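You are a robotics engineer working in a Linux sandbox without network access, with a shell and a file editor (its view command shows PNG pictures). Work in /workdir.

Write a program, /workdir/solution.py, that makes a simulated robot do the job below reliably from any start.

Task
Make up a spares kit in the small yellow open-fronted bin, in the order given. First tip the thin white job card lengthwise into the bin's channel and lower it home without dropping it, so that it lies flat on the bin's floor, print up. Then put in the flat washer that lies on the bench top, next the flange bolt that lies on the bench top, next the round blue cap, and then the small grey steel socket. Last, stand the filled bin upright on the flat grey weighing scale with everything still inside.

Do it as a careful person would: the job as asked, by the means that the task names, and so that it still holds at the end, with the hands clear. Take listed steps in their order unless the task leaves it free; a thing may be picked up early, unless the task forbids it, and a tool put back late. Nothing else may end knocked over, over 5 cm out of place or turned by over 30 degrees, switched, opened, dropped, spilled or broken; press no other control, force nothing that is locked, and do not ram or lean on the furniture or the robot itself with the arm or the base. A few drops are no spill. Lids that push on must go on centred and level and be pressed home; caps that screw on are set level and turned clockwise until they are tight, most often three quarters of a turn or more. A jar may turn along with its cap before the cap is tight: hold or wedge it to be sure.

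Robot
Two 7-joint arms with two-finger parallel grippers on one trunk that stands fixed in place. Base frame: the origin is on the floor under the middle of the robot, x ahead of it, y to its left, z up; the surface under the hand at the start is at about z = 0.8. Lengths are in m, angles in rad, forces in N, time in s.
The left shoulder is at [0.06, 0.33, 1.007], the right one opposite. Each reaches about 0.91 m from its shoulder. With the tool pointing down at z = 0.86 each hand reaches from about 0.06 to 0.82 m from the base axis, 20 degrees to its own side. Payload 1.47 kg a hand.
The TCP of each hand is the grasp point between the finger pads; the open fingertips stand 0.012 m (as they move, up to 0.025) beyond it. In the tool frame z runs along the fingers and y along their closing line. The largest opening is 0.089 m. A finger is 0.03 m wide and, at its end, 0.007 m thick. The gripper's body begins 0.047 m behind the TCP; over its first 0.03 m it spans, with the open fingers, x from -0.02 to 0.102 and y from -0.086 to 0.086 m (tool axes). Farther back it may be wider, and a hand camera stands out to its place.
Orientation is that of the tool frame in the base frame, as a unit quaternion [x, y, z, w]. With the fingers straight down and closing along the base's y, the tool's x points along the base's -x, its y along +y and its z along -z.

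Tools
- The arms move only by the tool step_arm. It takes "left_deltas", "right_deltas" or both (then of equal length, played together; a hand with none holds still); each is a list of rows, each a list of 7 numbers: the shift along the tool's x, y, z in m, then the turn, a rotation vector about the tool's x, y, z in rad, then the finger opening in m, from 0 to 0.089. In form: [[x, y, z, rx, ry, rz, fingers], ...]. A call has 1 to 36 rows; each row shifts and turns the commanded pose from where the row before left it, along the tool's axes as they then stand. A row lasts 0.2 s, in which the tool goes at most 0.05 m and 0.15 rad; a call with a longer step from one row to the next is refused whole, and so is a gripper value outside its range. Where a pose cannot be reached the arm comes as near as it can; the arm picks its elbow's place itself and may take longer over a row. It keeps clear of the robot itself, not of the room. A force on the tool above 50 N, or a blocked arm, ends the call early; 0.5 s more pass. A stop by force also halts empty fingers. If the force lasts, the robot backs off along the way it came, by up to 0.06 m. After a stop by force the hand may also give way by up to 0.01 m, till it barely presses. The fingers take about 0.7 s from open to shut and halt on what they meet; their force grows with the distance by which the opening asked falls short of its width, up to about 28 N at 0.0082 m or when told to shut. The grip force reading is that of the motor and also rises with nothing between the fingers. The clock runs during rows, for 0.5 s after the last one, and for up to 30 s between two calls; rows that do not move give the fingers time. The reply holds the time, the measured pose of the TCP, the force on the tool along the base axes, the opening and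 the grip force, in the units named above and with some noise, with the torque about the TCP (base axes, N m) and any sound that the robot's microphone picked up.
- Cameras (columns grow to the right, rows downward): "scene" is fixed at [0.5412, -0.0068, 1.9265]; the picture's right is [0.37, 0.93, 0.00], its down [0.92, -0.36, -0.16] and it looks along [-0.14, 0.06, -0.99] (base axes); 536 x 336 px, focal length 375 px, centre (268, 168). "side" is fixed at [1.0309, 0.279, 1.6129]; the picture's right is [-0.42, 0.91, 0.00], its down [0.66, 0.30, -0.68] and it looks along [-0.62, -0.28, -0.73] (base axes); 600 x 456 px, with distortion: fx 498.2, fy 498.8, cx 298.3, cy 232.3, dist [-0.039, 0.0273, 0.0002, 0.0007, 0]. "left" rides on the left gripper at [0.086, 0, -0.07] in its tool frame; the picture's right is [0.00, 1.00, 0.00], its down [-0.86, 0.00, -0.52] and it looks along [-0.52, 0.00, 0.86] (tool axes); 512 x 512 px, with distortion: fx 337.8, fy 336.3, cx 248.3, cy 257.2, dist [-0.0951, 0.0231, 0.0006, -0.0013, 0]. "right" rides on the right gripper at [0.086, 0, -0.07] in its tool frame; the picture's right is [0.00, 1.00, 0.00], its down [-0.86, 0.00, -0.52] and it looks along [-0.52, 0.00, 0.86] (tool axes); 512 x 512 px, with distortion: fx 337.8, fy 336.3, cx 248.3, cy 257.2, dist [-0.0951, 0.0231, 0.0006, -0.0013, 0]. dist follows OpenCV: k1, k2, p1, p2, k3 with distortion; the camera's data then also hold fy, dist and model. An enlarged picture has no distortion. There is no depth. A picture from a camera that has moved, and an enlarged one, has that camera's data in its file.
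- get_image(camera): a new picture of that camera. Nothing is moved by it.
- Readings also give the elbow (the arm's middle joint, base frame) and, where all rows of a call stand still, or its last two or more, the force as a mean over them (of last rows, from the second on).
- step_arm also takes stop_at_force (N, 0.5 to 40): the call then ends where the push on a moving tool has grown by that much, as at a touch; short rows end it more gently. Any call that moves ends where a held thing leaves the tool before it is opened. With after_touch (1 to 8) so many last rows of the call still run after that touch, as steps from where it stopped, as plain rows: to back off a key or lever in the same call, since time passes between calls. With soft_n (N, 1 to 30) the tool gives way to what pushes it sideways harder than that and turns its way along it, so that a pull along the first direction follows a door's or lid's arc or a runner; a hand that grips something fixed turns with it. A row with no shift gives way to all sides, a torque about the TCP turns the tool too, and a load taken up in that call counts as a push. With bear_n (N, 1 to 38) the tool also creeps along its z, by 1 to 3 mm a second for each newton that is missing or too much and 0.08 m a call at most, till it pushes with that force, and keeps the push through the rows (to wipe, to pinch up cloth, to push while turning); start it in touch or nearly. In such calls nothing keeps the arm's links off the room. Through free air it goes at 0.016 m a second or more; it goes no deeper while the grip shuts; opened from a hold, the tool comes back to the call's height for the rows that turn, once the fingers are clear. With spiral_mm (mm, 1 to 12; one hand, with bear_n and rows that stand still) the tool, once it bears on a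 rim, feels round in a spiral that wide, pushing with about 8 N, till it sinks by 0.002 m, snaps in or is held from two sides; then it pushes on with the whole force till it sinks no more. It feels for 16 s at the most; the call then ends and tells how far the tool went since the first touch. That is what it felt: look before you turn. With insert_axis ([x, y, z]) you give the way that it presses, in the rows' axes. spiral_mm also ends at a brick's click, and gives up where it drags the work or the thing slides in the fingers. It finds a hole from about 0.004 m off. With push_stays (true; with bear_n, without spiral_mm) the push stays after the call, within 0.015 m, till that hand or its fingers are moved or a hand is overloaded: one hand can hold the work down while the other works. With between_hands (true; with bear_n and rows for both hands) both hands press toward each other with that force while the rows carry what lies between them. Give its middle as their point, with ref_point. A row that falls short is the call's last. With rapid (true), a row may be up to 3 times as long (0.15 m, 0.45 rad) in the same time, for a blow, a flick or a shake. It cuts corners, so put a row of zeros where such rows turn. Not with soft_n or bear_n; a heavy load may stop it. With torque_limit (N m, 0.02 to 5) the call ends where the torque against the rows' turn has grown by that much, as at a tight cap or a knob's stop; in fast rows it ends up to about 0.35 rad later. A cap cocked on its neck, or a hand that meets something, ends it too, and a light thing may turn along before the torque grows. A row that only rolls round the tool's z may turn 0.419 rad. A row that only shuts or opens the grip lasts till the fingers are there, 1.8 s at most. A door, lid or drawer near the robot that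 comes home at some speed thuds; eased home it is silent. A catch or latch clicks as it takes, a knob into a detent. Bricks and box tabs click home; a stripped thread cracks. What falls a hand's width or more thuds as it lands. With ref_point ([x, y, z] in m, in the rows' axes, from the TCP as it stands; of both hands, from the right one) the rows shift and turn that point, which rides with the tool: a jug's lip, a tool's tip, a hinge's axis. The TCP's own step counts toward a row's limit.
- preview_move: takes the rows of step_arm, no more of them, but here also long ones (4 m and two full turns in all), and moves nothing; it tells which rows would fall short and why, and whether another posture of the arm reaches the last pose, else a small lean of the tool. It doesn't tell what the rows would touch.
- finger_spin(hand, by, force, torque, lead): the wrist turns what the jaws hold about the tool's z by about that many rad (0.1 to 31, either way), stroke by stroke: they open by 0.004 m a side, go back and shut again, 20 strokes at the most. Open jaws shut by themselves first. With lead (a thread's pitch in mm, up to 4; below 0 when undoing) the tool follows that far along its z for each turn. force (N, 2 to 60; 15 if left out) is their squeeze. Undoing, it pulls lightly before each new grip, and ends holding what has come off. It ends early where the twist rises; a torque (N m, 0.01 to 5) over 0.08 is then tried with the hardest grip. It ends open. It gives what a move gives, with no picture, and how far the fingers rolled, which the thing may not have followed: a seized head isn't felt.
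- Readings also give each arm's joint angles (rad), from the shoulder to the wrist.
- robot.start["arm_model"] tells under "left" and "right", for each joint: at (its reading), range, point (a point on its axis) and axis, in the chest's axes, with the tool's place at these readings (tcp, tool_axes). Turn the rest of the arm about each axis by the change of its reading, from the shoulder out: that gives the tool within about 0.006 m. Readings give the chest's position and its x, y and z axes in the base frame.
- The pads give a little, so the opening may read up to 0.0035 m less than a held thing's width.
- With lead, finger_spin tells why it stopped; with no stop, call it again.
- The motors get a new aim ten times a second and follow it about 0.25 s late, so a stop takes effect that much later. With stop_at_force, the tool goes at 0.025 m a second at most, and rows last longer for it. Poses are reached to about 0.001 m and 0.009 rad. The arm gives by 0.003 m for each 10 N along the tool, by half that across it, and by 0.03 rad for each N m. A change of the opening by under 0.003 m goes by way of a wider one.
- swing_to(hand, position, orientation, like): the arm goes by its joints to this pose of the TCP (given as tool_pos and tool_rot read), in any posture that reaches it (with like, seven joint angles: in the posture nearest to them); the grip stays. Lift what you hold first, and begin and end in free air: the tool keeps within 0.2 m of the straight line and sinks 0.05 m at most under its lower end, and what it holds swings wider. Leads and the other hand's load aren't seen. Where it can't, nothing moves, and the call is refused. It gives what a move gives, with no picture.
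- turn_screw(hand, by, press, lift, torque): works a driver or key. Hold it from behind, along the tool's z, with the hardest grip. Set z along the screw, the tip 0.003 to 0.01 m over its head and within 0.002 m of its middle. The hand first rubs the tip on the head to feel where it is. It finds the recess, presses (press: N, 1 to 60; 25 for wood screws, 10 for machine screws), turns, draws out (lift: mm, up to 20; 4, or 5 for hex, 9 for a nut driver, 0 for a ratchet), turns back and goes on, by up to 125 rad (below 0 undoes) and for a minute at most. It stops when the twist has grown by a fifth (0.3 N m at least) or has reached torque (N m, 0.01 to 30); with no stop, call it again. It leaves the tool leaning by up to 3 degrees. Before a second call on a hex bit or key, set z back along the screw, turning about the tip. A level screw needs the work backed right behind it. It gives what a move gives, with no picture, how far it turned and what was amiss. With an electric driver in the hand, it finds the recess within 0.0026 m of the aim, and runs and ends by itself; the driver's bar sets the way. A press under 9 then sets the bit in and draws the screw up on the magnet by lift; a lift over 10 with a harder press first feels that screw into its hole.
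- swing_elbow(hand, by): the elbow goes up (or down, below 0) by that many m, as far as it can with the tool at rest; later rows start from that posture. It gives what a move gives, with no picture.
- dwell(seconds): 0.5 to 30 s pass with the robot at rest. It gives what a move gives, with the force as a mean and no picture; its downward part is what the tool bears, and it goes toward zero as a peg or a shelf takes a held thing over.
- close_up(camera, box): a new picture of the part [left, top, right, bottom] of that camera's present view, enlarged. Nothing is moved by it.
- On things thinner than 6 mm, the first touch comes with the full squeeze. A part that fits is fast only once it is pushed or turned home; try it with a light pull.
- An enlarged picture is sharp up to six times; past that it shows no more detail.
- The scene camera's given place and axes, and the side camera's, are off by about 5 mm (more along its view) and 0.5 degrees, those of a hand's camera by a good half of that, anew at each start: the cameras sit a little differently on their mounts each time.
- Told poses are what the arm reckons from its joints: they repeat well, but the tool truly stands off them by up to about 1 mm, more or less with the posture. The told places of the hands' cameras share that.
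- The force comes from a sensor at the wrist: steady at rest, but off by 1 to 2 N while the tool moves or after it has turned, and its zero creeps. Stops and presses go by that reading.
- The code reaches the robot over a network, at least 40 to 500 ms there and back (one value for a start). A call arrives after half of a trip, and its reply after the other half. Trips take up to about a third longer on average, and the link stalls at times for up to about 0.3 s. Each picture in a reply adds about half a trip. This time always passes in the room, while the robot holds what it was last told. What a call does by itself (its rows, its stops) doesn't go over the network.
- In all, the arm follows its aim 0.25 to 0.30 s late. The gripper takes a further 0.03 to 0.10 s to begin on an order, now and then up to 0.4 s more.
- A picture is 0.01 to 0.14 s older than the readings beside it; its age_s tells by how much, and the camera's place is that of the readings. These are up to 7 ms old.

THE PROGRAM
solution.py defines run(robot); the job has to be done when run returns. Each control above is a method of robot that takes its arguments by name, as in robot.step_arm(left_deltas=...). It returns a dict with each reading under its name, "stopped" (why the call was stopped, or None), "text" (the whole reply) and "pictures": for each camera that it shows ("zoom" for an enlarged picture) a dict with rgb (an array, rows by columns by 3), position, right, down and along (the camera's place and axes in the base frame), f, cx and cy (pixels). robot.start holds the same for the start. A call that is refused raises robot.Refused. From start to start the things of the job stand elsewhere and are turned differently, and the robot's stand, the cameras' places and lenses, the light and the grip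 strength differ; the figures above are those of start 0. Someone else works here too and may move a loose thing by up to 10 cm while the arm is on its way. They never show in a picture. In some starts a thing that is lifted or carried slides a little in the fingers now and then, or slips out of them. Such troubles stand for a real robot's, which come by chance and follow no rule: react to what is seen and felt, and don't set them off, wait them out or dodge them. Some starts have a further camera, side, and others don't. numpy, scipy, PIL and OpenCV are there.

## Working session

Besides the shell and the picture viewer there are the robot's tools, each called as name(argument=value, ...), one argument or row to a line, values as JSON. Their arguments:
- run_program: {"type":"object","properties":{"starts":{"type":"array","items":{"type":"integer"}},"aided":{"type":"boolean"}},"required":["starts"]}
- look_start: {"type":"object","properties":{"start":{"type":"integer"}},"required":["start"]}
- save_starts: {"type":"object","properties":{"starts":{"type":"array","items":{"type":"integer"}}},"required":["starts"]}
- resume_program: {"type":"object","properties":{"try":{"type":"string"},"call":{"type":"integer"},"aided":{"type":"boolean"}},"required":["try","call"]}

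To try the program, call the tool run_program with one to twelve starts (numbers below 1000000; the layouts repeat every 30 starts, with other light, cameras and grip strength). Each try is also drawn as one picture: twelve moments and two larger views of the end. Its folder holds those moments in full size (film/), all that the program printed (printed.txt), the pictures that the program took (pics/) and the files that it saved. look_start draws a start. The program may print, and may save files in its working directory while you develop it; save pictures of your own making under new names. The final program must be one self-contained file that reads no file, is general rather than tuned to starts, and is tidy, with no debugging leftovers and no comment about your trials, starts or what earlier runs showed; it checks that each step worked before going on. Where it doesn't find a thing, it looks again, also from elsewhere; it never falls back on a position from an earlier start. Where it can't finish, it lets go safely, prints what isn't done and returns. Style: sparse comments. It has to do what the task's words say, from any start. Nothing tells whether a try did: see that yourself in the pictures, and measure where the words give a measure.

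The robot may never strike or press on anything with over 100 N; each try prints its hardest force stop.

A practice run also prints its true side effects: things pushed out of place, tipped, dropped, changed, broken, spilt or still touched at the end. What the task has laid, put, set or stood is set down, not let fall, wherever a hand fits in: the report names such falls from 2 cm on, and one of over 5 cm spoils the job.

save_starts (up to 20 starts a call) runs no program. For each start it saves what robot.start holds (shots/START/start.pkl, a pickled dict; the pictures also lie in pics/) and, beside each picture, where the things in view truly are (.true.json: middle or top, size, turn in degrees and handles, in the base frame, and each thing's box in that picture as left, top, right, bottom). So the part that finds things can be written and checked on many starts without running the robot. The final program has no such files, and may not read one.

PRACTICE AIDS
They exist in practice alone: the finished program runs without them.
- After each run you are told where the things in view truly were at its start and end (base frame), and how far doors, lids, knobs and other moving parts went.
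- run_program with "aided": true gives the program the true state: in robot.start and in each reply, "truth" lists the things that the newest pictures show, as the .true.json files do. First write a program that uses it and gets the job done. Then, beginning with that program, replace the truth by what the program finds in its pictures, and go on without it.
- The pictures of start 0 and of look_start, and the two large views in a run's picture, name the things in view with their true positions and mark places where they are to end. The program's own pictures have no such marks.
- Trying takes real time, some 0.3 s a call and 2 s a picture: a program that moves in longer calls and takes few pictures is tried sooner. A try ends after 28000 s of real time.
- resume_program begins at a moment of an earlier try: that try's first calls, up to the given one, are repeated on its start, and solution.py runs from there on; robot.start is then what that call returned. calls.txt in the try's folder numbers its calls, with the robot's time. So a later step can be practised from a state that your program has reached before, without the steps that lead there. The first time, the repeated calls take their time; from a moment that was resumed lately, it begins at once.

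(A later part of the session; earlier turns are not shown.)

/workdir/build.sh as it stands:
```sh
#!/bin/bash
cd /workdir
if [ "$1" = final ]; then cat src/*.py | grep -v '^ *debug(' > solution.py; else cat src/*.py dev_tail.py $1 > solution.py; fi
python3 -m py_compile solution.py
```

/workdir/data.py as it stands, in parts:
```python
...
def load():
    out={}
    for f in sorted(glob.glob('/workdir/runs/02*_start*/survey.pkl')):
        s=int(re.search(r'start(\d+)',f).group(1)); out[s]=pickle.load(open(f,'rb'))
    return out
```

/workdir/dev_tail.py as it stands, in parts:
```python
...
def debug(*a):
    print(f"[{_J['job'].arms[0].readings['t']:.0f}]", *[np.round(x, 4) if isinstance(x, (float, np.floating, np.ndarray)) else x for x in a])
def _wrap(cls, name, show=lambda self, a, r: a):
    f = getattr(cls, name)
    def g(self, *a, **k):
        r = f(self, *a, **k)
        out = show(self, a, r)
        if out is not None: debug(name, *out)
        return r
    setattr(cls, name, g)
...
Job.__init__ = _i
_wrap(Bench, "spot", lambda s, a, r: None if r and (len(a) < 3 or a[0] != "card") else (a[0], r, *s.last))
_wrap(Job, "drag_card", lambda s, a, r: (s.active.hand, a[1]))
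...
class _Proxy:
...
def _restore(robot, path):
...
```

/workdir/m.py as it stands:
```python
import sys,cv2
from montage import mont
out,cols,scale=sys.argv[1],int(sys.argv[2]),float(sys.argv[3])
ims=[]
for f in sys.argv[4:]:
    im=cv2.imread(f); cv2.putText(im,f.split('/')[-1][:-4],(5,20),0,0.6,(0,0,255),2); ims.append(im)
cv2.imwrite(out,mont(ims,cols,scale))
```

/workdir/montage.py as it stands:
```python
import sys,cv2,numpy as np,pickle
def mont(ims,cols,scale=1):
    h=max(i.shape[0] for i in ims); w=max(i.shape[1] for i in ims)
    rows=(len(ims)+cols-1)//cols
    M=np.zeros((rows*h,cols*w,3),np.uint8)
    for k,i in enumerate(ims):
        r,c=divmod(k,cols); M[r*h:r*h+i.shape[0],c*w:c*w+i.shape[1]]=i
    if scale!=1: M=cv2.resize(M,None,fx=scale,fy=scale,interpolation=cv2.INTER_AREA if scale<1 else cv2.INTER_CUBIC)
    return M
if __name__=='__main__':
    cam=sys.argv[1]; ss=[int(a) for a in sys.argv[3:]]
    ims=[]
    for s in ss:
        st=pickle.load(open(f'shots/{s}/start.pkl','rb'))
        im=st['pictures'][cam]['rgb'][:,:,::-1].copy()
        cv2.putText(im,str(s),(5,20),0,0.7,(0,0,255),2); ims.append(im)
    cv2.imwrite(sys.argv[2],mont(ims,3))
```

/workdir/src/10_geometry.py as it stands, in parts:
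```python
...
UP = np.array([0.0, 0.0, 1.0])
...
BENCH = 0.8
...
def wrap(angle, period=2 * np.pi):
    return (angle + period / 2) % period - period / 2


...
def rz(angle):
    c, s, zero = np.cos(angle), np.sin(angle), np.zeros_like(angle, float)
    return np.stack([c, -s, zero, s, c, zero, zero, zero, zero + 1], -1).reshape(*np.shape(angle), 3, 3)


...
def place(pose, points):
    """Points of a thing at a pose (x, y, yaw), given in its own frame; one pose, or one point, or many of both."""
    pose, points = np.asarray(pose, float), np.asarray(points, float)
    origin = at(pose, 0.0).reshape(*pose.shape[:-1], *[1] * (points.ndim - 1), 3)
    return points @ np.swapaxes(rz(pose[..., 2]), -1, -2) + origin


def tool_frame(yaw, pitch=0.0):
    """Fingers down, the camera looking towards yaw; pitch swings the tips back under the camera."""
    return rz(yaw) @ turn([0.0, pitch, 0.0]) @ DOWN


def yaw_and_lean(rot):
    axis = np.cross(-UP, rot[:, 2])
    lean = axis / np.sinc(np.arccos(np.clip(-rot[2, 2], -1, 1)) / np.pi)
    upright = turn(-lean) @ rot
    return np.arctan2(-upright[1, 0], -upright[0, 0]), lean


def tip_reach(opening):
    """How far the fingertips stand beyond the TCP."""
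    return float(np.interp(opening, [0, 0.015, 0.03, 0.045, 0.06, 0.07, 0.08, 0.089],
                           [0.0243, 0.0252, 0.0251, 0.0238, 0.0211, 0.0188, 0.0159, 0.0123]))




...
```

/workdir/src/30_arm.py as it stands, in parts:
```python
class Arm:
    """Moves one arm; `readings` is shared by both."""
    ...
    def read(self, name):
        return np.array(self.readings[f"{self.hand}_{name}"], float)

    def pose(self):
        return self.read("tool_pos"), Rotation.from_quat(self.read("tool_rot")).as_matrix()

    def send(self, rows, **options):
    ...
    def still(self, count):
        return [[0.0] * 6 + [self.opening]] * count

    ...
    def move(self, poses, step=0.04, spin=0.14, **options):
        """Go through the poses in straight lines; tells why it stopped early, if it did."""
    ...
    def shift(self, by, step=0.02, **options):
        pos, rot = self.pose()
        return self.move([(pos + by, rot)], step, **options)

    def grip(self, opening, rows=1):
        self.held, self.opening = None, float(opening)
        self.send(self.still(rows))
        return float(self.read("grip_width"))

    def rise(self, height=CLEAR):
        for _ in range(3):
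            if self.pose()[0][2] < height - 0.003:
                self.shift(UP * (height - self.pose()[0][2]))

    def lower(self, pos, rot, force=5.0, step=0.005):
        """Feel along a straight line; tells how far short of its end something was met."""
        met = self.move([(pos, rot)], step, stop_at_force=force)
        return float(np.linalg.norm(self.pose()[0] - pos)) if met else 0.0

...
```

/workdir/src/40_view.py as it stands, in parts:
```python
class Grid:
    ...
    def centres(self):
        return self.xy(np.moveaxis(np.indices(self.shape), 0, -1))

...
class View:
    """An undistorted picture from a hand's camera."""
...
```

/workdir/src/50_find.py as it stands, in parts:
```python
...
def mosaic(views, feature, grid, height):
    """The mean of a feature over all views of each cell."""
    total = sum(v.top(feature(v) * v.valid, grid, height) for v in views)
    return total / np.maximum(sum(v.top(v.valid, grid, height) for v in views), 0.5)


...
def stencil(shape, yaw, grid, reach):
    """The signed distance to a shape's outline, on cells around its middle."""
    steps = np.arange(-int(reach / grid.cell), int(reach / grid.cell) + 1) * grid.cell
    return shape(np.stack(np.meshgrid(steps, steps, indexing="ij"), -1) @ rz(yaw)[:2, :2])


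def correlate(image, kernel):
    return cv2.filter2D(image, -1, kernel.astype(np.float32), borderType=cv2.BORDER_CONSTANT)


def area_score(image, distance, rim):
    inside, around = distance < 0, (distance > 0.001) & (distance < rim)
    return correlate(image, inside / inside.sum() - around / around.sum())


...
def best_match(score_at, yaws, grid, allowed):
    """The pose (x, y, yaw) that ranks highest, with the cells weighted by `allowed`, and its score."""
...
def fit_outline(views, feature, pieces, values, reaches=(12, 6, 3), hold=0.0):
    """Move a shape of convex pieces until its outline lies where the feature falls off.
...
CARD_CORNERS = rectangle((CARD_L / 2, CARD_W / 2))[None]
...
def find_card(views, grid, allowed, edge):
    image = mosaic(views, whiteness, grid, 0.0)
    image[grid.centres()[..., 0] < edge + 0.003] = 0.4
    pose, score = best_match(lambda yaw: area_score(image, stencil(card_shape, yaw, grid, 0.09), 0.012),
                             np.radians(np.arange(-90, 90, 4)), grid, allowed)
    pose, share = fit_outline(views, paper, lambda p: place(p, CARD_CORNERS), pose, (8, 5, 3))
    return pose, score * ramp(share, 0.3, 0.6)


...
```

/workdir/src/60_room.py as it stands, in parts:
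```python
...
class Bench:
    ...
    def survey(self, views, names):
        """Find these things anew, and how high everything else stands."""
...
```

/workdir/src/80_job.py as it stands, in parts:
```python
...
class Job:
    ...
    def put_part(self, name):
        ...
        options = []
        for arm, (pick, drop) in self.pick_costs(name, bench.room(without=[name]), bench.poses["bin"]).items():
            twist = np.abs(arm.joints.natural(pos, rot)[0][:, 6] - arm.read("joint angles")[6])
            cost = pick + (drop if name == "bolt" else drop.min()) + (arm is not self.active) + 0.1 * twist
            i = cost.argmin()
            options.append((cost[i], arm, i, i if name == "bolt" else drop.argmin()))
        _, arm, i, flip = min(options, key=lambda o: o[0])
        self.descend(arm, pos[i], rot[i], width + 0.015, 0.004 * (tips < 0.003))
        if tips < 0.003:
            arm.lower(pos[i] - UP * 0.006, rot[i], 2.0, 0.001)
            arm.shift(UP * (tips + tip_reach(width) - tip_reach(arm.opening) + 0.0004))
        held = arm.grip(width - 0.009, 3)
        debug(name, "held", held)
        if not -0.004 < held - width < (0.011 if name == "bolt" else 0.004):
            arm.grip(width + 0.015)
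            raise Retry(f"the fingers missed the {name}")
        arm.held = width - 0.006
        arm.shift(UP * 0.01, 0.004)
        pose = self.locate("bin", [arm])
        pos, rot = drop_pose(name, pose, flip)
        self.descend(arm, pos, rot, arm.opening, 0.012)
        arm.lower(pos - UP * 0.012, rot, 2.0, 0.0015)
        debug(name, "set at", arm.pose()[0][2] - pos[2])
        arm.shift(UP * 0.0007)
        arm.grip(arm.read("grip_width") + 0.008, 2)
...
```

resume_program(
  try="runs/021_start49",
  call=119,
  aided=true,
)

```text
start 49: the program crashed; ended at 312 s after 1 calls; force stops 0; side effects: none; picture: runs/022_start49/film.png
truly, at the start (base frame, m): job card middle [0.405, 0.049, 0.8], turned -165.0 degrees; small bolt bin top [0.547, -0.074, 0.804], turned -174.0 degrees; washer middle [0.516, 0.132, 0.801], turned 51.0 degrees; flange bolt middle [0.374, -0.236, 0.808], turned 165.0 degrees; new breather cap middle [0.475, 0.282, 0.808], turned 34.0 degrees; socket middle [0.526, 0.069, 0.814], turned -74.0 degrees; small bolt bin middle [0.547, -0.072, 0.837], turned -174.0 degrees; bench scale middle [0.532, -0.313, 0.809], turned 4.0 degrees; bench scale tare button middle [0.593, -0.395, 0.819], slid to -0.0 (shut 0.0, open 0.002); rubber stamp middle [0.666, -0.35, 0.839], turned -90.0 degrees; sponge middle [0.7, -0.05, 0.816]; main battery pack middle [0.72, -0.51, 1.112], turned -90.0 degrees; cordless pulse nutrunner middle [0.72, -0.51, 0.979], turned -90.0 degrees
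truly, at the end (base frame, m): job card middle [0.547, -0.086, 0.804], turned 96.0 degrees; small bolt bin top [0.547, -0.075, 0.804], turned -174.0 degrees; washer middle [0.516, 0.132, 0.801], turned 51.0 degrees; flange bolt middle [0.374, -0.236, 0.808], turned 165.0 degrees; new breather cap middle [0.475, 0.282, 0.808], turned 34.0 degrees; socket middle [0.526, 0.069, 0.814], turned -74.0 degrees; small bolt bin middle [0.547, -0.073, 0.837], turned -174.0 degrees; bench scale middle [0.532, -0.313, 0.809], turned 4.0 degrees; left bench drawer middle [0.494, 0.25, 0.675], slid to 0.0 (shut 0.0, open 0.38); sponge middle [0.7, -0.05, 0.816]; front right nut middle [0.834, 0.228, 0.929], turned -90.0 degrees; bronze bush middle [0.82, 0.1, 0.815], turned -90.0 degrees; bronze bush middle [0.828, 0.045, 0.815], turned -90.0 degrees; old breather cap middle [0.848, 0.32, 0.94], turned -90.0 degrees; bronze bush middle [0.836, -0.01, 0.815], turned -90.0 degrees; front left nut middle [0.834, 0.412, 0.929], turned -90.0 degrees
truly, parts that move: bench scale tare button slides from 0 (shut) to 2 (open) mm: -0 at the start, -0 to -0 on the way, -0 at the end; left bench drawer slides from 0 (shut) to 380 (open) mm: 0 at the start, 0 to 0 on the way, 0 at the end
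stay {'name': 'washer', 'centre': [0.516, 0.132, 0.801], 'size': [0.03, 0.026, 0.002], 'yaw': 51.0, 'tilt': 0, 'foot_top_z': [0.8, 0.802]}
Traceback (most recent call last):
  File "solution.py", line 1461, in run
    p = np.array(t["middle"]); p[2] = BENCH + 0.0252
                 ~^^^^^^^^^^
KeyError: 'middle'
```

```bash
cd /workdir; sed -i 's/t\["middle"\]/t["centre"]/' x1.py; ./build.sh x1.py
```

```text
(no output)
```

resume_program(
  try="runs/021_start49",
  call=119,
  aided=true,
)

```text
start 49: the program ran to its end; ended at 372 s after 46 calls; force stops 0; side effects: none; picture: runs/023_start49/film.png
truly, at the start (base frame, m): job card middle [0.405, 0.049, 0.8], turned -165.0 degrees; small bolt bin top [0.547, -0.074, 0.804], turned -174.0 degrees; washer middle [0.516, 0.132, 0.801], turned 51.0 degrees; flange bolt middle [0.374, -0.236, 0.808], turned 165.0 degrees; new breather cap middle [0.475, 0.282, 0.808], turned 34.0 degrees; socket middle [0.526, 0.069, 0.814], turned -74.0 degrees; small bolt bin middle [0.547, -0.072, 0.837], turned -174.0 degrees; bench scale middle [0.532, -0.313, 0.809], turned 4.0 degrees; bench scale tare button middle [0.593, -0.395, 0.819], slid to -0.0 (shut 0.0, open 0.002); rubber stamp middle [0.666, -0.35, 0.839], turned -90.0 degrees; sponge middle [0.7, -0.05, 0.816]; main battery pack middle [0.72, -0.51, 1.112], turned -90.0 degrees; cordless pulse nutrunner middle [0.72, -0.51, 0.979], turned -90.0 degrees
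truly, at the end (base frame, m): job card middle [0.547, -0.086, 0.804], turned 96.0 degrees; small bolt bin top [0.547, -0.075, 0.804], turned -174.0 degrees; washer middle [0.501, 0.139, 0.801], turned 69.0 degrees; flange bolt middle [0.374, -0.236, 0.808], turned 165.0 degrees; new breather cap middle [0.475, 0.282, 0.808], turned 34.0 degrees; socket middle [0.526, 0.069, 0.814], turned -74.0 degrees; small bolt bin middle [0.547, -0.073, 0.837], turned -174.0 degrees; bench scale middle [0.532, -0.313, 0.809], turned 4.0 degrees; left bench drawer middle [0.494, 0.25, 0.675], slid to 0.0 (shut 0.0, open 0.38); sponge middle [0.7, -0.05, 0.816]; bronze bush middle [0.82, 0.1, 0.815], turned -90.0 degrees; front right nut middle [0.834, 0.228, 0.929], turned -90.0 degrees; bronze bush middle [0.828, 0.045, 0.815], turned -90.0 degrees; bronze bush middle [0.836, -0.01, 0.815], turned -90.0 degrees; old breather cap middle [0.848, 0.32, 0.94], turned -90.0 degrees; front left nut middle [0.834, 0.412, 0.929], turned -90.0 degrees
truly, parts that move: bench scale tare button slides from 0 (shut) to 2 (open) mm: -0 at the start, -0 to -0 on the way, -0 at the end; left bench drawer slides from 0 (shut) to 380 (open) mm: 0 at the start, 0 to 0 on the way, 0 at the end
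stay {'name': 'washer', 'centre': [0.516, 0.132, 0.801], 'size': [0.03, 0.026, 0.002], 'yaw': 51.0, 'tilt': 0, 'foot_top_z': [0.8, 0.802]}
above [0.5158 0.1312 0.8289] [0.5 0.  0. ] 0.0416 0.0
touch [0.5162 0.1315 0.8248] [-0.2  0.   0.5] 0.0416 0.1
shut [0.5175 0.1309 0.8282] [ 0.4 -0.2  5.7] 0.0173 0.0
None
lift [0.5159 0.1318 0.8345] [-0.3  0.  -0.1] 0.0176 0.1
{'name': 'washer', 'centre': [0.512, 0.133, 0.801], 'size': [0.03, 0.026, 0.002], 'yaw': 54.0, 'tilt': 0, 'foot_top_z': [0.8, 0.802]}
bear2 {'name': 'washer', 'centre': [0.513, 0.133, 0.801], 'size': [0.03, 0.026, 0.002], 'yaw': 54.0, 'tilt': 0, 'foot_top_z': [0.8, 0.802]}
above [0.5124 0.1331 0.8287] [ 0.1  0.3 -0.1] 0.0424 0.1
touch [0.5132 0.1331 0.8246] [-0.2  0.   0.7] 0.0424 0.0
bear [0.5133 0.133  0.8245] [-0.2  0.1  2.5] 0.0424 0.4
shut [0.5131 0.1328 0.8282] [ 0.9 -0.6  2.5] 0.0173 0.1
None
lift [0.5128 0.1333 0.8366] [ 0.1 -0.3  0. ] 0.0176 0.1
{'name': 'washer', 'centre': [0.51, 0.135, 0.801], 'size': [0.03, 0.026, 0.002], 'yaw': 68.0, 'tilt': 0, 'foot_top_z': [0.8, 0.802]}
bear4 {'name': 'washer', 'centre': [0.51, 0.135, 0.801], 'size': [0.03, 0.026, 0.002], 'yaw': 68.0, 'tilt': 0, 'foot_top_z': [0.8, 0.802]}
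above [0.5098 0.1358 0.829 ] [ 0.3 -0.2  0.2] 0.0424 0.0
touch [0.5105 0.1351 0.8243] [-0.2  0.1  0.2] 0.0424 0.2
bear [0.5108 0.1351 0.8242] [-0.3  0.9  4.8] 0.0429 0.0
shut [0.5102 0.135  0.8257] [-2.   0.9  4.7] 0.0259 27.5
None
lift [0.5097 0.1352 0.8338] [-0.2  0.1 -0.3] 0.0259 27.6
{'name': 'washer', 'centre': [0.509, 0.135, 0.809], 'size': [0.03, 0.026, 0.002], 'yaw': 68.0, 'tilt': 0, 'foot_top_z': [0.808, 0.81]}
narrow {'name': 'washer', 'centre': [0.509, 0.135, 0.801], 'size': [0.03, 0.026, 0.002], 'yaw': 68.0, 'tilt': 0, 'foot_top_z': [0.8, 0.802]}
above [0.5086 0.1345 0.8292] [-0.4 -0.1 -0.1] 0.0352 0.0
touch [0.5085 0.1352 0.8255] [0.2 0.1 0.3] 0.0352 0.0
shut [0.5095 0.1344 0.8283] [ 0.3 -0.2  4.9] 0.0179 0.0
None
lift [0.5084 0.1353 0.8347] [ 0.1  0.1 -0.1] 0.0184 0.1
{'name': 'washer', 'centre': [0.506, 0.137, 0.801], 'size': [0.03, 0.026, 0.002], 'yaw': 69.0, 'tilt': 0, 'foot_top_z': [0.8, 0.802]}
```

```bash
cd /workdir; cat > x1.py <<'EOF'

def run(robot):
    r = _Proxy(robot)
    s0 = pickle.load(open("/workdir/runs/020_start49/survey.pkl", "rb"))["start"]
    r.start.update({k: s0[k] for k in ("arm_model", "chest axes", "chest position")})
    job = Job(r); arm = job.active = job.arms[0]
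    def truth():
        t = r.get_image(camera="left")["truth"]
        return [x for x in t if x["name"] == "washer"][0]
    def show():
        return f"z{arm.pose()[0][2]:.4f} F{arm.read('contact_force')[2]:.1f} w{arm.read('grip_width'):.4f} g{arm.read('grip_force'):.1f}"
    yaw0 = yaw_and_lean(arm.pose()[1])[0]; print("yaw0", np.degrees(yaw0))
    for bear, seq in ((5, [0.018]), (5, [0.023]), (5, [0.034, 0.0305, 0.027, 0.0235]), (2, [0.034, 0.0305, 0.027, 0.0235])):
      for dy in (0, 15, 30, 45):
        rot = tool_frame(yaw0 + np.radians(dy))
        t = truth()
        p = np.array(t["centre"]); p[2] = BENCH + 0.0252
        arm.grip(0.040)
        arm.move([(p + UP * 0.03, rot)]); arm.move([(p + UP * 0.003, rot)], 0.01)
        arm.lower(p - UP * 0.006, rot, 2.0, 0.001); a = show()
        arm.send(arm.still(4), bear_n=bear); b = show()
        arm.send([[0] * 6 + [o] for o in seq for _ in range(2)] + [[0] * 6 + [seq[-1]]] * 2, bear_n=bear); c = show()
        arm.shift(UP * 0.01, 0.004); d = show()
        t2 = truth()
        print(bear, seq[0], seq[-1], "rel", round((np.degrees(yaw0) + dy - t["yaw"]) % 60), "|", b, "|", c, "|", d, t2["centre"], t2["yaw"], t2["tilt"], "OK" if t2["centre"][2] > .804 else "MISS")
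        arm.shift(-UP * 0.007, 0.003)
        arm.grip(0.040, 2); arm.shift(UP * 0.03)
EOF
./build.sh x1.py
```

```text
(no output)
```

resume_program(
  try="runs/021_start49",
  call=119,
  aided=true,
)

```text
start 49: the program ran to its end; ended at 549 s after 192 calls; force stops 0; side effects: none; picture: runs/024_start49/film.png
truly, at the start (base frame, m): job card middle [0.405, 0.049, 0.8], turned -165.0 degrees; small bolt bin top [0.547, -0.074, 0.804], turned -174.0 degrees; washer middle [0.516, 0.132, 0.801], turned 51.0 degrees; flange bolt middle [0.374, -0.236, 0.808], turned 165.0 degrees; new breather cap middle [0.475, 0.282, 0.808], turned 34.0 degrees; socket middle [0.526, 0.069, 0.814], turned -74.0 degrees; small bolt bin middle [0.547, -0.072, 0.837], turned -174.0 degrees; bench scale middle [0.532, -0.313, 0.809], turned 4.0 degrees; bench scale tare button middle [0.593, -0.395, 0.819], slid to -0.0 (shut 0.0, open 0.002); rubber stamp middle [0.666, -0.35, 0.839], turned -90.0 degrees; sponge middle [0.7, -0.05, 0.816]; main battery pack middle [0.72, -0.51, 1.112], turned -90.0 degrees; cordless pulse nutrunner middle [0.72, -0.51, 0.979], turned -90.0 degrees
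truly, at the end (base frame, m): job card middle [0.547, -0.086, 0.804], turned 96.0 degrees; small bolt bin top [0.547, -0.075, 0.804], turned -174.0 degrees; washer middle [0.534, 0.128, 0.801], turned 72.0 degrees; flange bolt middle [0.374, -0.236, 0.808], turned 165.0 degrees; new breather cap middle [0.475, 0.282, 0.808], turned 34.0 degrees; socket middle [0.526, 0.069, 0.814], turned -74.0 degrees; small bolt bin middle [0.547, -0.073, 0.837], turned -174.0 degrees; bench scale middle [0.532, -0.313, 0.809], turned 4.0 degrees; left bench drawer middle [0.494, 0.25, 0.675], slid to 0.0 (shut 0.0, open 0.38); sponge middle [0.7, -0.05, 0.816]; bronze bush middle [0.82, 0.1, 0.815], turned -90.0 degrees; bronze bush middle [0.828, 0.045, 0.815], turned -90.0 degrees; front right nut middle [0.834, 0.228, 0.929], turned -90.0 degrees; bronze bush middle [0.836, -0.01, 0.815], turned -90.0 degrees; old breather cap middle [0.848, 0.32, 0.94], turned -90.0 degrees; selector housing middle [0.9, 0.32, 0.914], turned -90.0 degrees
truly, parts that move: bench scale tare button slides from 0 (shut) to 2 (open) mm: -0 at the start, -0 to -0 on the way, -0 at the end; left bench drawer slides from 0 (shut) to 380 (open) mm: 0 at the start, 0 to 0 on the way, 0 at the end
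w 4 (left hand): the held thing left the tool; the commanded pose is now the measured one [0.5295 0.1303 0.8282]
5 0.018 0.018 rel 58 | z0.8249 F5.7 w0.0400 g0.4 | z0.8282 F0.9 w0.0179 g0.2 | z0.8377 F0.2 w0.0184 g0.1 [0.524, 0.129, 0.801] 52.0 0 MISS
5 0.023 0.023 rel 16 | z0.8248 F4.8 w0.0403 g0.6 | z0.8258 F5.1 w0.0288 g16.4 | z0.8329 F-0.3 w0.0288 g16.0 [0.523, 0.128, 0.809] 53.0 0 OK
[392] send left stopped in row 4 (left hand): the held thing left the tool; the commanded pose is now the measured one [0.5249 0.1278 0.8282]
5 0.023 0.023 rel 30 | z0.8248 F5.2 w0.0403 g0.4 | z0.8282 F1.2 w0.0224 g0.1 | z0.8379 F-0.2 w0.0224 g0.1 [0.528, 0.128, 0.801] 54.0 0 MISS
[407] send left stopped in row 2 (left hand): the held thing left the tool; the commanded pose is now the measured one [0.5282 0.127  0.8281]
5 0.023 0.023 rel 44 | z0.8246 F5.3 w0.0400 g0.8 | z0.8257 F4.1 w0.0291 g15.8 | z0.8281 F0.6 w0.0224 g0.1 [0.53, 0.127, 0.801] 52.0 0 MISS
5 0.023 0.023 rel 1 | z0.8248 F5.0 w0.0403 g0.1 | z0.8257 F5.5 w0.0259 g7.8 | z0.8326 F0.1 w0.0259 g8.3 [0.531, 0.127, 0.808] 53.0 1 OK
5 0.034 0.0235 rel 15 | z0.8248 F5.0 w0.0397 g0.1 | z0.8258 F6.3 w0.0259 g9.0 | z0.8333 F-0.4 w0.0259 g9.2 [0.531, 0.127, 0.809] 67.0 0 OK
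5 0.034 0.0235 rel 16 | z0.8249 F5.1 w0.0397 g0.3 | z0.8256 F5.0 w0.0288 g15.5 | z0.8328 F-0.1 w0.0288 g15.5 [0.532, 0.127, 0.808] 67.0 0 OK
[466] send left stopped in row 10 (left hand): the held thing left the tool; the commanded pose is now the measured one [0.5319 0.1262 0.8282]
5 0.034 0.0235 rel 30 | z0.8247 F5.9 w0.0403 g0.7 | z0.8282 F0.7 w0.0264 g0.1 | z0.8376 F-0.2 w0.0237 g0.1 [0.535, 0.127, 0.801] 69.0 0 MISS
5 0.034 0.0235 rel 44 | z0.8249 F5.1 w0.0397 g0.1 | z0.8257 F5.6 w0.0291 g15.8 | z0.8336 F-0.3 w0.0291 g15.4 [0.534, 0.129, 0.809] 69.0 0 OK
2 0.034 0.0235 rel 60 | z0.8248 F1.9 w0.0403 g0.0 | z0.8259 F0.5 w0.0259 g7.6 | z0.8356 F0.0 w0.0259 g8.2 [0.533, 0.128, 0.811] 67.0 0 OK
2 0.034 0.0235 rel 15 | z0.8247 F2.2 w0.0397 g0.1 | z0.8256 F2.4 w0.0288 g15.4 | z0.8353 F-0.4 w0.0288 g14.9 [0.532, 0.128, 0.811] 68.0 0 OK
[528] send left stopped in row 10 (left hand): the held thing left the tool; the commanded pose is now the measured one [0.5319 0.1277 0.8281]
2 0.034 0.0235 rel 27 | z0.8247 F2.4 w0.0400 g0.2 | z0.8281 F1.2 w0.0224 g0.2 | z0.8383 F-0.1 w0.0237 g0.1 [0.535, 0.128, 0.801] 74.0 0 MISS
2 0.034 0.0235 rel 39 | z0.8249 F2.6 w0.0397 g0.0 | z0.8257 F2.5 w0.0296 g15.9 | z0.8351 F-0.2 w0.0296 g15.5 [0.534, 0.128, 0.811] 74.0 0 OK
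```

```bash
cd /workdir; ls runs/021_start49/pics/*.png | tr '\n' ' ' | sed 's/runs\/021_start49\/pics\///g'; cd runs/021_start49/pics; python3 /workdir/m.py /workdir/v/a.png 4 0.62 049_left.png 061_left.png 072_left.png 075_left.png 077_left.png 080_left.png 082_left.png 085_left.png 087_left.png 097_left.png 107_left.png 110_left.png 2>&1 | tail -1 || true; cd /workdir; PYTHONPATH=/workdir python3 -c "print(1)"
```

```text
000_left.png 000_right.png 000_scene.png 000_side.png 005_right.png 008_right.png 010_right.png 013_right.png 016_right.png 021_left.png 024_left.png 026_left.png 029_left.png 031_left.png 034_left.png 037_left.png 049_left.png 061_left.png 072_left.png 075_left.png 077_left.png 080_left.png 082_left.png 085_left.png 087_left.png 097_left.png 107_left.png 110_left.png 119_right.png 122_right.png 130_right.png 148_left.png 151_left.png 162_left.png 172_left.png 181_left.png 191_left.png 201_left.png 1
```

View /workdir/v/a.png

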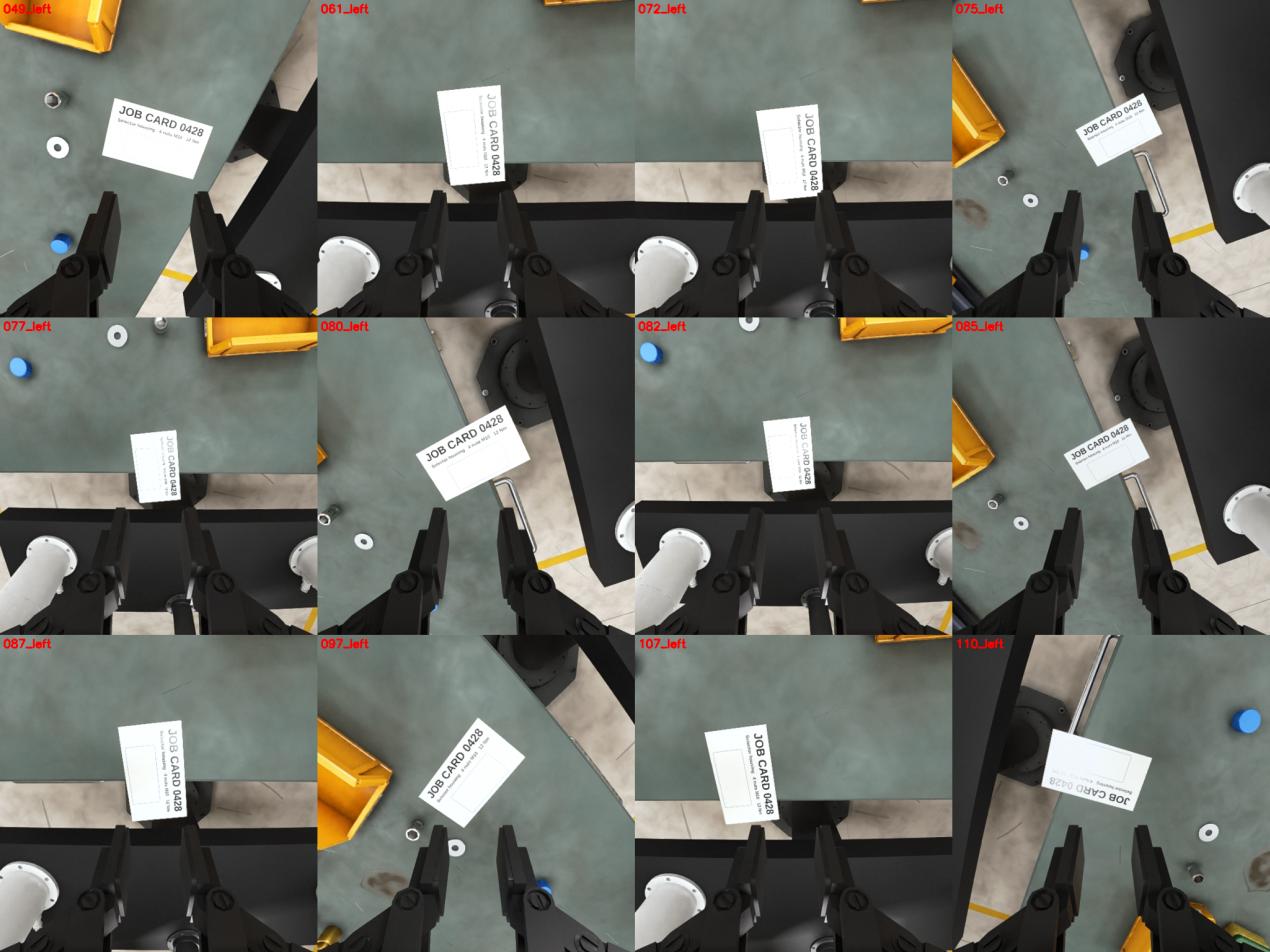

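```bash
cd /workdir; python3 - <<'EOF'
import re
p='src/50_find.py'; s=open(p).read()
s=s.replace('''    image = mosaic(views, whiteness, grid, 0.0)
    image[grid.centres()[..., 0] < edge + 0.003] = 0.4
    pose, score = best_match(lambda yaw: area_score(image, stencil(card_shape, yaw, grid, 0.09), 0.012),
                             np.radians(np.arange(-90, 90, 4)), grid, allowed)
    pose, share = fit_outline(views, paper, lambda p: place(p, CARD_CORNERS), pose, (8, 5, 3))
''','''    known = mosaic(views, lambda view: 1.0, grid, 0.0) * (grid.centres()[..., 0] > edge + 0.003)
    image = mosaic(views, whiteness, grid, 0.0) * known

    def score_at(yaw):
        distance = stencil(card_shape, yaw, grid, 0.09)
        inside, around = (correlate(image, part) / np.maximum(correlate(known, part), 0.5 * part.sum())
                          for part in (distance < 0, (distance > 0.001) & (distance < 0.012)))
        return inside - around

    pose, score = best_match(score_at, np.radians(np.arange(-90, 90, 4)), grid, allowed)
    pose, share = fit_outline(views, paper, lambda p: place(p, CARD_CORNERS), pose, (10, 5, 3))
''')
open(p,'w').write(s)
p='src/80_job.py'; s=open(p).read()
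s=s.replace('''        if tips < 0.003:
            arm.lower(pos[i] - UP * 0.006, rot[i], 2.0, 0.001)
            arm.shift(UP * (tips + tip_reach(width) - tip_reach(arm.opening) + 0.0004))
        held = arm.grip(width - 0.009, 3)
''','''        if tips < 0.003:
            arm.lower(pos[i] - UP * 0.006, rot[i], 2.0, 0.001)
        if name == "washer":
            held = arm.nip(width + 0.001)
        else:
            arm.shift(UP * (tips + tip_reach(width) - tip_reach(arm.opening)) * (tips < 0.003))
            held = arm.grip(width - 0.009, 3)
''')
s=s.replace('''        if not -0.004 < held - width < (0.011 if name == "bolt" else 0.004):''','''        if not arm.holds() or not -0.004 < held - width < (0.011 if name == "bolt" else 0.004):''')
s=s.replace("arm.held = width - 0.006","arm.held = (held + arm.opening) / 2")
open(p,'w').write(s)
p='src/30_arm.py'; s=open(p).read()
s=s.replace('''    def rise(self''','''    def holds(self):
        return self.read("grip_width") > self.opening + 0.0012 and self.read("grip_force") > 4

    def nip(self, opening):
        """Close along the bench until the grip is just firm; a hard squeeze would ride up over a thin rim."""
        self.send(self.still(3), bear_n=3)
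        for self.opening in opening - np.array([0.0, 0.002, 0.004]):
            self.send(self.still(5), bear_n=3)
            if self.holds():
                break
        return float(self.read("grip_width"))

    def rise(self''')
open(p,'w').write(s)
EOF
cat >> dev_tail.py <<'EOF'

_NAMES = {"job card": "card", "small bolt bin": "bin", "washer": "washer", "flange bolt": "bolt", "new breather cap": "cap", "socket": "socket", "bench scale": "scale"}
_LOOKS, _TRUTH = [], {}
def _look(self):
    reply = self.robot.get_image(camera=self.hand)
    for t in reply.get("truth") or []:
        if t["name"] in _NAMES and "centre" in t:
            n = _NAMES[t["name"]]; old = _TRUTH.get(n); _TRUTH[n] = t
            if old and n != "card" and np.linalg.norm(np.subtract(old["centre"], t["centre"])) > 0.008: debug("  ~", n, old["centre"], "->", t["centre"], t["yaw"], t["tilt"])
    _LOOKS.append(dict(hand=self.hand, pose=self.pose(), opening=float(self.read("grip_width")), mount=self.mount, truth=dict(_TRUTH), calls=self.robot.calls, held=self.held, pic={k: v for k, v in reply["pictures"][self.hand].items() if k != "rgb"}))
    pickle.dump(_LOOKS, open("looks.pkl", "wb"))
    return View(reply["pictures"][self.hand], self.mount, self.pose(), float(self.read("grip_width")))
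Arm.look = _look
def _err(name, pose):
    t = _TRUTH.get(name)
    if not t: return ""
    c = np.array(t["centre"][:2]); yaw = np.radians(t["yaw"])
    if name == "bin": c = c + rz(yaw)[:2, :2] @ [0, 0.002]
    per = {"card": np.pi, "scale": np.pi, "bin": 2 * np.pi, "bolt": 2 * np.pi}.get(name)
    return "err " + str(np.round(1000 * (pose[:2] - c)).astype(int)) + (f" {np.degrees(wrap(pose[2] - yaw - (name == 'bolt') * np.pi / 2, per)):.0f}d" if per else "")
EOF
python3 - <<'EOF'
p='/workdir/dev_tail.py'; s=open(p).read()
s=s.replace('''_wrap(Bench, "spot", lambda s, a, r: None if r and (len(a) < 3 or a[0] != "card") else (a[0], r, *s.last))''',
'''_wrap(Bench, "spot", lambda s, a, r: None if r and len(a) < 3 else (a[0], "" if r else "NO", np.round(s.last[0], 3), round(float(s.last[1]), 2), _err(a[0], s.last[0])))''')
open(p,'w').write(s)
EOF
./build.sh; python3 -c "
import json;print(json.load(open('shots/3/pics/000_scene.true.json'))[:3] if isinstance(json.load(open('shots/3/pics/000_scene.true.json')),list) else list(json.load(open('shots/3/pics/000_scene.true.json')))[:3])" | cut -c1-600
```

```text
['time_s', 'things']
```

run_program(
  starts=[49,51],
  aided=true,
)

```text
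start 49: the program ran to its end; ended at 348 s after 148 calls; force stops 0; side effects: none; picture: runs/025_start49/film.png
truly, at the start (base frame, m): job card middle [0.405, 0.049, 0.8], turned -165.0 degrees; small bolt bin top [0.547, -0.074, 0.804], turned -174.0 degrees; washer middle [0.516, 0.132, 0.801], turned 51.0 degrees; flange bolt middle [0.374, -0.236, 0.808], turned 165.0 degrees; new breather cap middle [0.475, 0.282, 0.808], turned 34.0 degrees; socket middle [0.526, 0.069, 0.814], turned -74.0 degrees; small bolt bin middle [0.547, -0.072, 0.837], turned -174.0 degrees; bench scale middle [0.532, -0.313, 0.809], turned 4.0 degrees; bench scale tare button middle [0.593, -0.395, 0.819], slid to -0.0 (shut 0.0, open 0.002); rubber stamp middle [0.666, -0.35, 0.839], turned -90.0 degrees; sponge middle [0.7, -0.05, 0.816]; main battery pack middle [0.72, -0.51, 1.112], turned -90.0 degrees; cordless pulse nutrunner middle [0.72, -0.51, 0.979], turned -90.0 degrees
truly, at the end (base frame, m): job card middle [0.537, -0.03, 0.826], turned 93.0 degrees; small bolt bin top [0.545, -0.077, 0.804], turned -173.0 degrees; washer middle [0.516, 0.132, 0.801], turned 51.0 degrees; flange bolt middle [0.374, -0.236, 0.808], turned 165.0 degrees; new breather cap middle [0.475, 0.282, 0.808], turned 34.0 degrees; socket middle [0.526, 0.069, 0.814], turned -74.0 degrees; small bolt bin middle [0.545, -0.075, 0.837], turned -173.0 degrees; bench scale middle [0.532, -0.313, 0.809], turned 4.0 degrees
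truly, parts that move: bench scale tare button slides from 0 (shut) to 2 (open) mm: -0 at the start, -0 to -0 on the way, -0 at the end; left bench drawer slides from 0 (shut) to 380 (open) mm: 0 at the start, 0 to 0 on the way, 0 at the end
[52] @ 26 put_card
[66] spot card  [0.406 0.05  0.266] 0.89 err [1 1] 0d
[86] turn_card left 1 -0.2659 [0.4023 0.0746 0.    ]
[88] spot card  [ 0.405  0.075 -0.01 ] 0.9 err [1 0] 0d
[109] drag_card left [ 0.3305  0.0751 -0.01  ]
[111] spot card  [ 0.341  0.073 -0.014] 0.93 err [1 0] 0d
[143] swing left [0.5357 0.0246 1.04  ] [ 3.065 -1.023 -1.632  1.218 -1.141  2.011  2.69 ]
Trying again: the left hand can't get where it should.
[154] @ 64 put_card
[157] spot card NO [ 0.332  0.524 -1.556] 0.0 err [-205  554] -2d
[157] spot card NO [0.464 0.122 0.639] 0.0 err [-73 152] -56d
[169] spot card NO [ 0.52   0.104 -1.501] 0.0 err [-17 134] 1d
[223] spot card NO [ 0.542 -0.028  1.603] 0.08 err [5 2] -1d
[286] spot bin NO [ 0.579 -0.104  1.7  ] 0.23 err [ 33 -27] -90d
[286] spot card NO [ 0.545 -0.026 -1.613] 0.11 err [8 4] -5d
[348] spot bin NO [ 0.577 -0.105  4.828] 0.24 err [ 32 -28] 90d
[348] spot card NO [ 0.541 -0.027 -1.511] 0.17 err [4 3] 0d
Stopped: can't find the bin or the card. Not done: the card, the washer, the bolt, the cap, the socket, weighing the bin.

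start 51: the program ran to its end; ended at 425 s after 170 calls; force stops 0; side effects: none; picture: runs/025_start51/film.png
truly, at the start (base frame, m): job card middle [0.488, 0.501, 0.8], turned -158.0 degrees; small bolt bin top [0.507, 0.156, 0.804], turned 41.0 degrees; washer middle [0.457, 0.354, 0.801], turned -39.0 degrees; flange bolt middle [0.359, 0.102, 0.808], turned -134.0 degrees; new breather cap middle [0.34, 0.214, 0.808], turned -131.0 degrees; socket middle [0.649, 0.383, 0.814], turned 26.0 degrees; small bolt bin middle [0.508, 0.154, 0.837], turned 41.0 degrees; bench scale middle [0.401, -0.092, 0.809], turned -42.0 degrees; bench scale tare button middle [0.384, -0.193, 0.819], slid to -0.0 (shut 0.0, open 0.002); rubber stamp middle [0.63, -0.178, 0.839], turned -90.0 degrees
truly, at the end (base frame, m): job card middle [0.389, -0.099, 0.822], turned 35.0 degrees; small bolt bin top [0.398, -0.094, 0.822], turned 125.0 degrees; washer middle [0.439, -0.093, 0.823], turned 3.0 degrees; flange bolt middle [0.382, -0.091, 0.83], turned 35.0 degrees; new breather cap middle [0.418, -0.056, 0.83], turned 146.0 degrees; socket middle [0.413, -0.11, 0.836], turned 64.0 degrees; small bolt bin middle [0.4, -0.093, 0.855], turned 125.0 degrees; bench scale middle [0.401, -0.092, 0.809], turned -42.0 degrees; bench scale tare button middle [0.384, -0.193, 0.819], slid to -0.0 (shut 0.0, open 0.002); rubber stamp middle [0.63, -0.178, 0.839], turned -90.0 degrees; sponge middle [0.7, 0.0, 0.816]; ink pad middle [0.77, -0.203, 0.808], turned -90.0 degrees
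truly, parts that move: bench scale tare button slides from 0 (shut) to 2 (open) mm: -0 at the start, -0 to -0 on the way, -0 at the end; left bench drawer slides from 0 (shut) to 380 (open) mm: 0 at the start, 0 to 0 on the way, 0 at the end
[58] @ 26 put_card
[72] spot card  [0.487 0.5   0.382] 0.91 err [-1 -1] -0d
[93] turn_card left 1 -0.382 [ 0.4805  0.535  -0.    ]
[96] spot card  [ 0.484  0.535 -0.002] 0.88 err [-1 -1] -0d
[118] drag_card left [ 0.3305  0.5551 -0.0023]
[120] spot card  [ 0.417  0.545 -0.003] 0.9 err [ 0 -1] -0d
[140] drag_card left [ 0.3305  0.5451 -0.0031]
[142] spot card  [0.339 0.546 0.001] 0.94 err [ 0 -2] 0d
[171] bin from lay hover [0.5074 0.1541 0.726 ] 0.7551 [-0.0637  0.0017  0.009 ] [-0.0062 -0.0035  0.0077]
[188] spot bin  [0.508 0.154 0.724] 0.78 err [ 1 -2] 0d
[188] card in bin [ 0.0011  0.018  -0.0077  0.3302] 1.0
[225] spot bin  [0.508 0.156 0.726] 0.95 err [ 2 -2] -0d
[225] card in bin [-0.0015  0.0733 -0.0211 -0.0757] 0.8876
[225] @ 81 put_part washer
[237] spot washer  [0.456 0.353 0.   ] 0.84 err [-1 -1]
[257] washer held 0.0259
[262]   ~ washer [0.457, 0.354, 0.801] -> [0.507, 0.151, 0.983] -52.0 11
[262] spot bin  [0.506 0.155 0.727] 0.93 err [ 0 -3] -0d
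[272] washer set at 0.0003
[278] @ 103 put_part bolt
[280]   ~ washer [0.507, 0.151, 0.983] -> [0.514, 0.115, 0.805] -78.0 0
[280] spot bolt  [0.358 0.101 5.498] 1.02 err [-1 -1] -1d
[296] bolt held 0.0099
[301]   ~ bolt [0.359, 0.102, 0.808] -> [0.515, 0.152, 0.99] -112.0 13
[301] spot bin  [0.507 0.154 0.729] 0.9 err [ 1 -3] -0d
[312] bolt set at 0.0001
[318] @ 121 put_part cap
[320]   ~ bolt [0.515, 0.152, 0.99] -> [0.505, 0.174, 0.812] -48.0 1
[320] spot cap  [0.34  0.213 0.   ] 0.98 err [ 0 -1]
[334] cap held 0.0272
[338]   ~ cap [0.34, 0.214, 0.808] -> [0.511, 0.155, 0.986] -137.0 12
[338] spot bin  [0.507 0.155 0.728] 0.85 err [ 2 -2] -0d
[352] cap set at -0.0002
[358] @ 139 put_part socket
[362]   ~ cap [0.511, 0.155, 0.986] -> [0.545, 0.143, 0.812] 63.0 0
[362] spot socket  [0.648 0.381 0.   ] 0.77 err [-1 -2]
[374] socket held 0.0173
[379]   ~ socket [0.649, 0.383, 0.814] -> [0.507, 0.155, 0.983] 6.0 13
[379] spot bin  [0.506 0.154 0.728] 0.93 err [ 0 -3] -0d
[389] socket set at -0.0001
[395] @ 157 weigh
[398]   ~ socket [0.507, 0.155, 0.983] -> [0.493, 0.139, 0.818] -18.0 0
[398] spot scale  [ 0.4   -0.093  2.409] 0.67 err [-1 -1] 0d
[402] spot bin  [0.506 0.154 0.726] 0.96 err [ 0 -3] -0d
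[424] carry_bin left [ 0.4002 -0.0927  2.1817]
```

View /workdir/runs/025_start51/film.png

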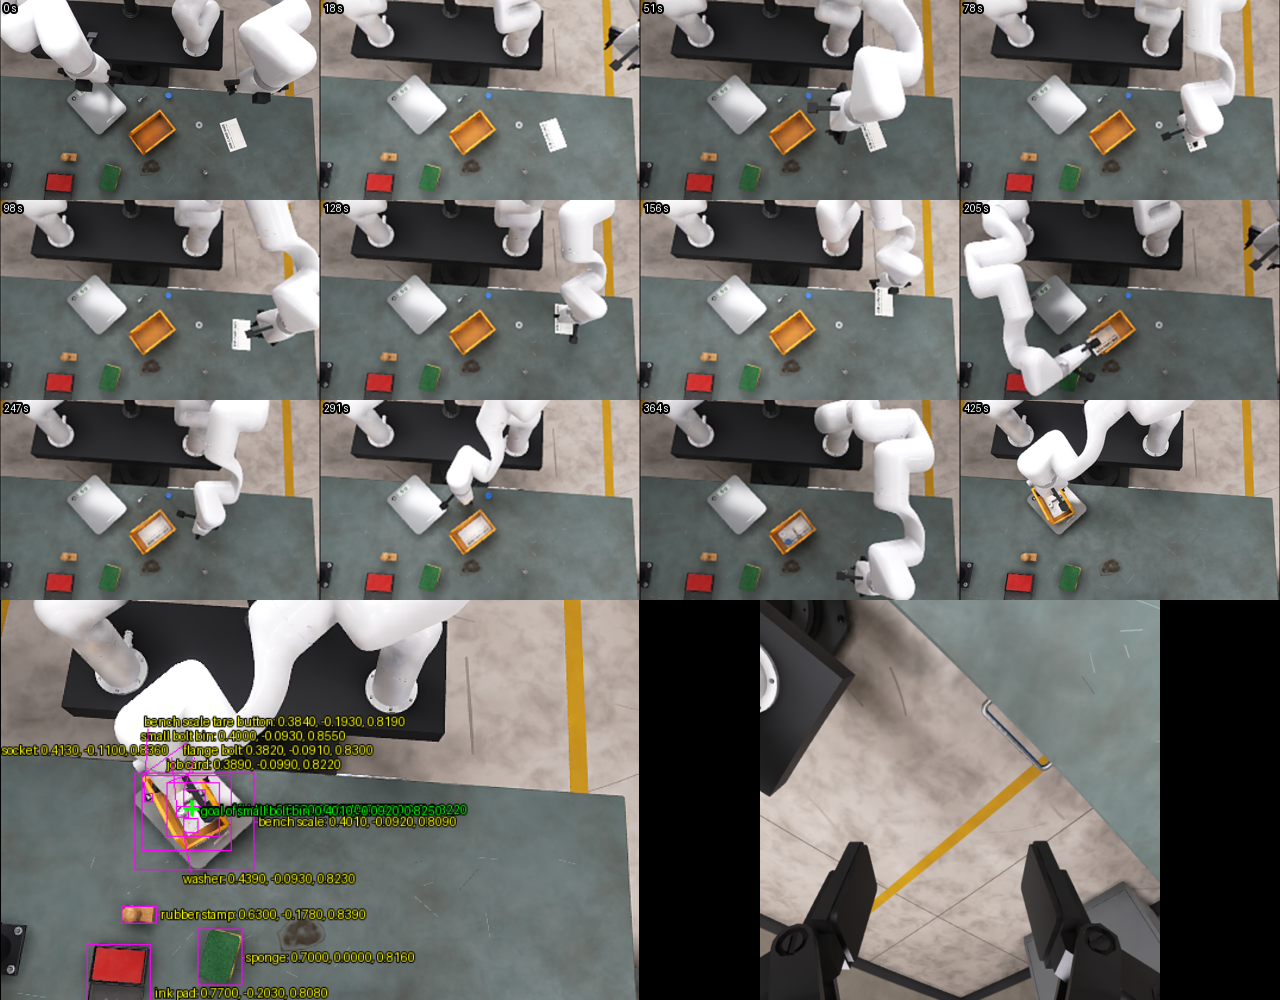

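```bash
cd /workdir
sed -n 50,66p runs/025_start49/calls.txt; grep -n "reach\|limit\|itself" runs/025_start49/printed.txt | head; ls runs/025_start49/film
```

```text
50 126.5 s step_arm
51 128.0 s step_arm
52 130.5 s step_arm
53 130.7 s get_image
54 138.7 s step_arm
55 140.2 s step_arm
56 141.1 s step_arm
57 142.0 s step_arm
58 142.8 s step_arm
59 144.1 s step_arm
60 145.1 s step_arm
61 151.6 s step_arm
62 152.7 s step_arm
63 154.5 s step_arm
64 157.1 s step_arm
65 157.2 s get_image
66 163.3 s step_arm
00_0s.png
01_18s.png
02_38s.png
03_66s.png
04_84s.png
05_105s.png
06_139s.png
07_174s.png
08_209s.png
09_252s.png
10_300s.png
11_348s.png
```

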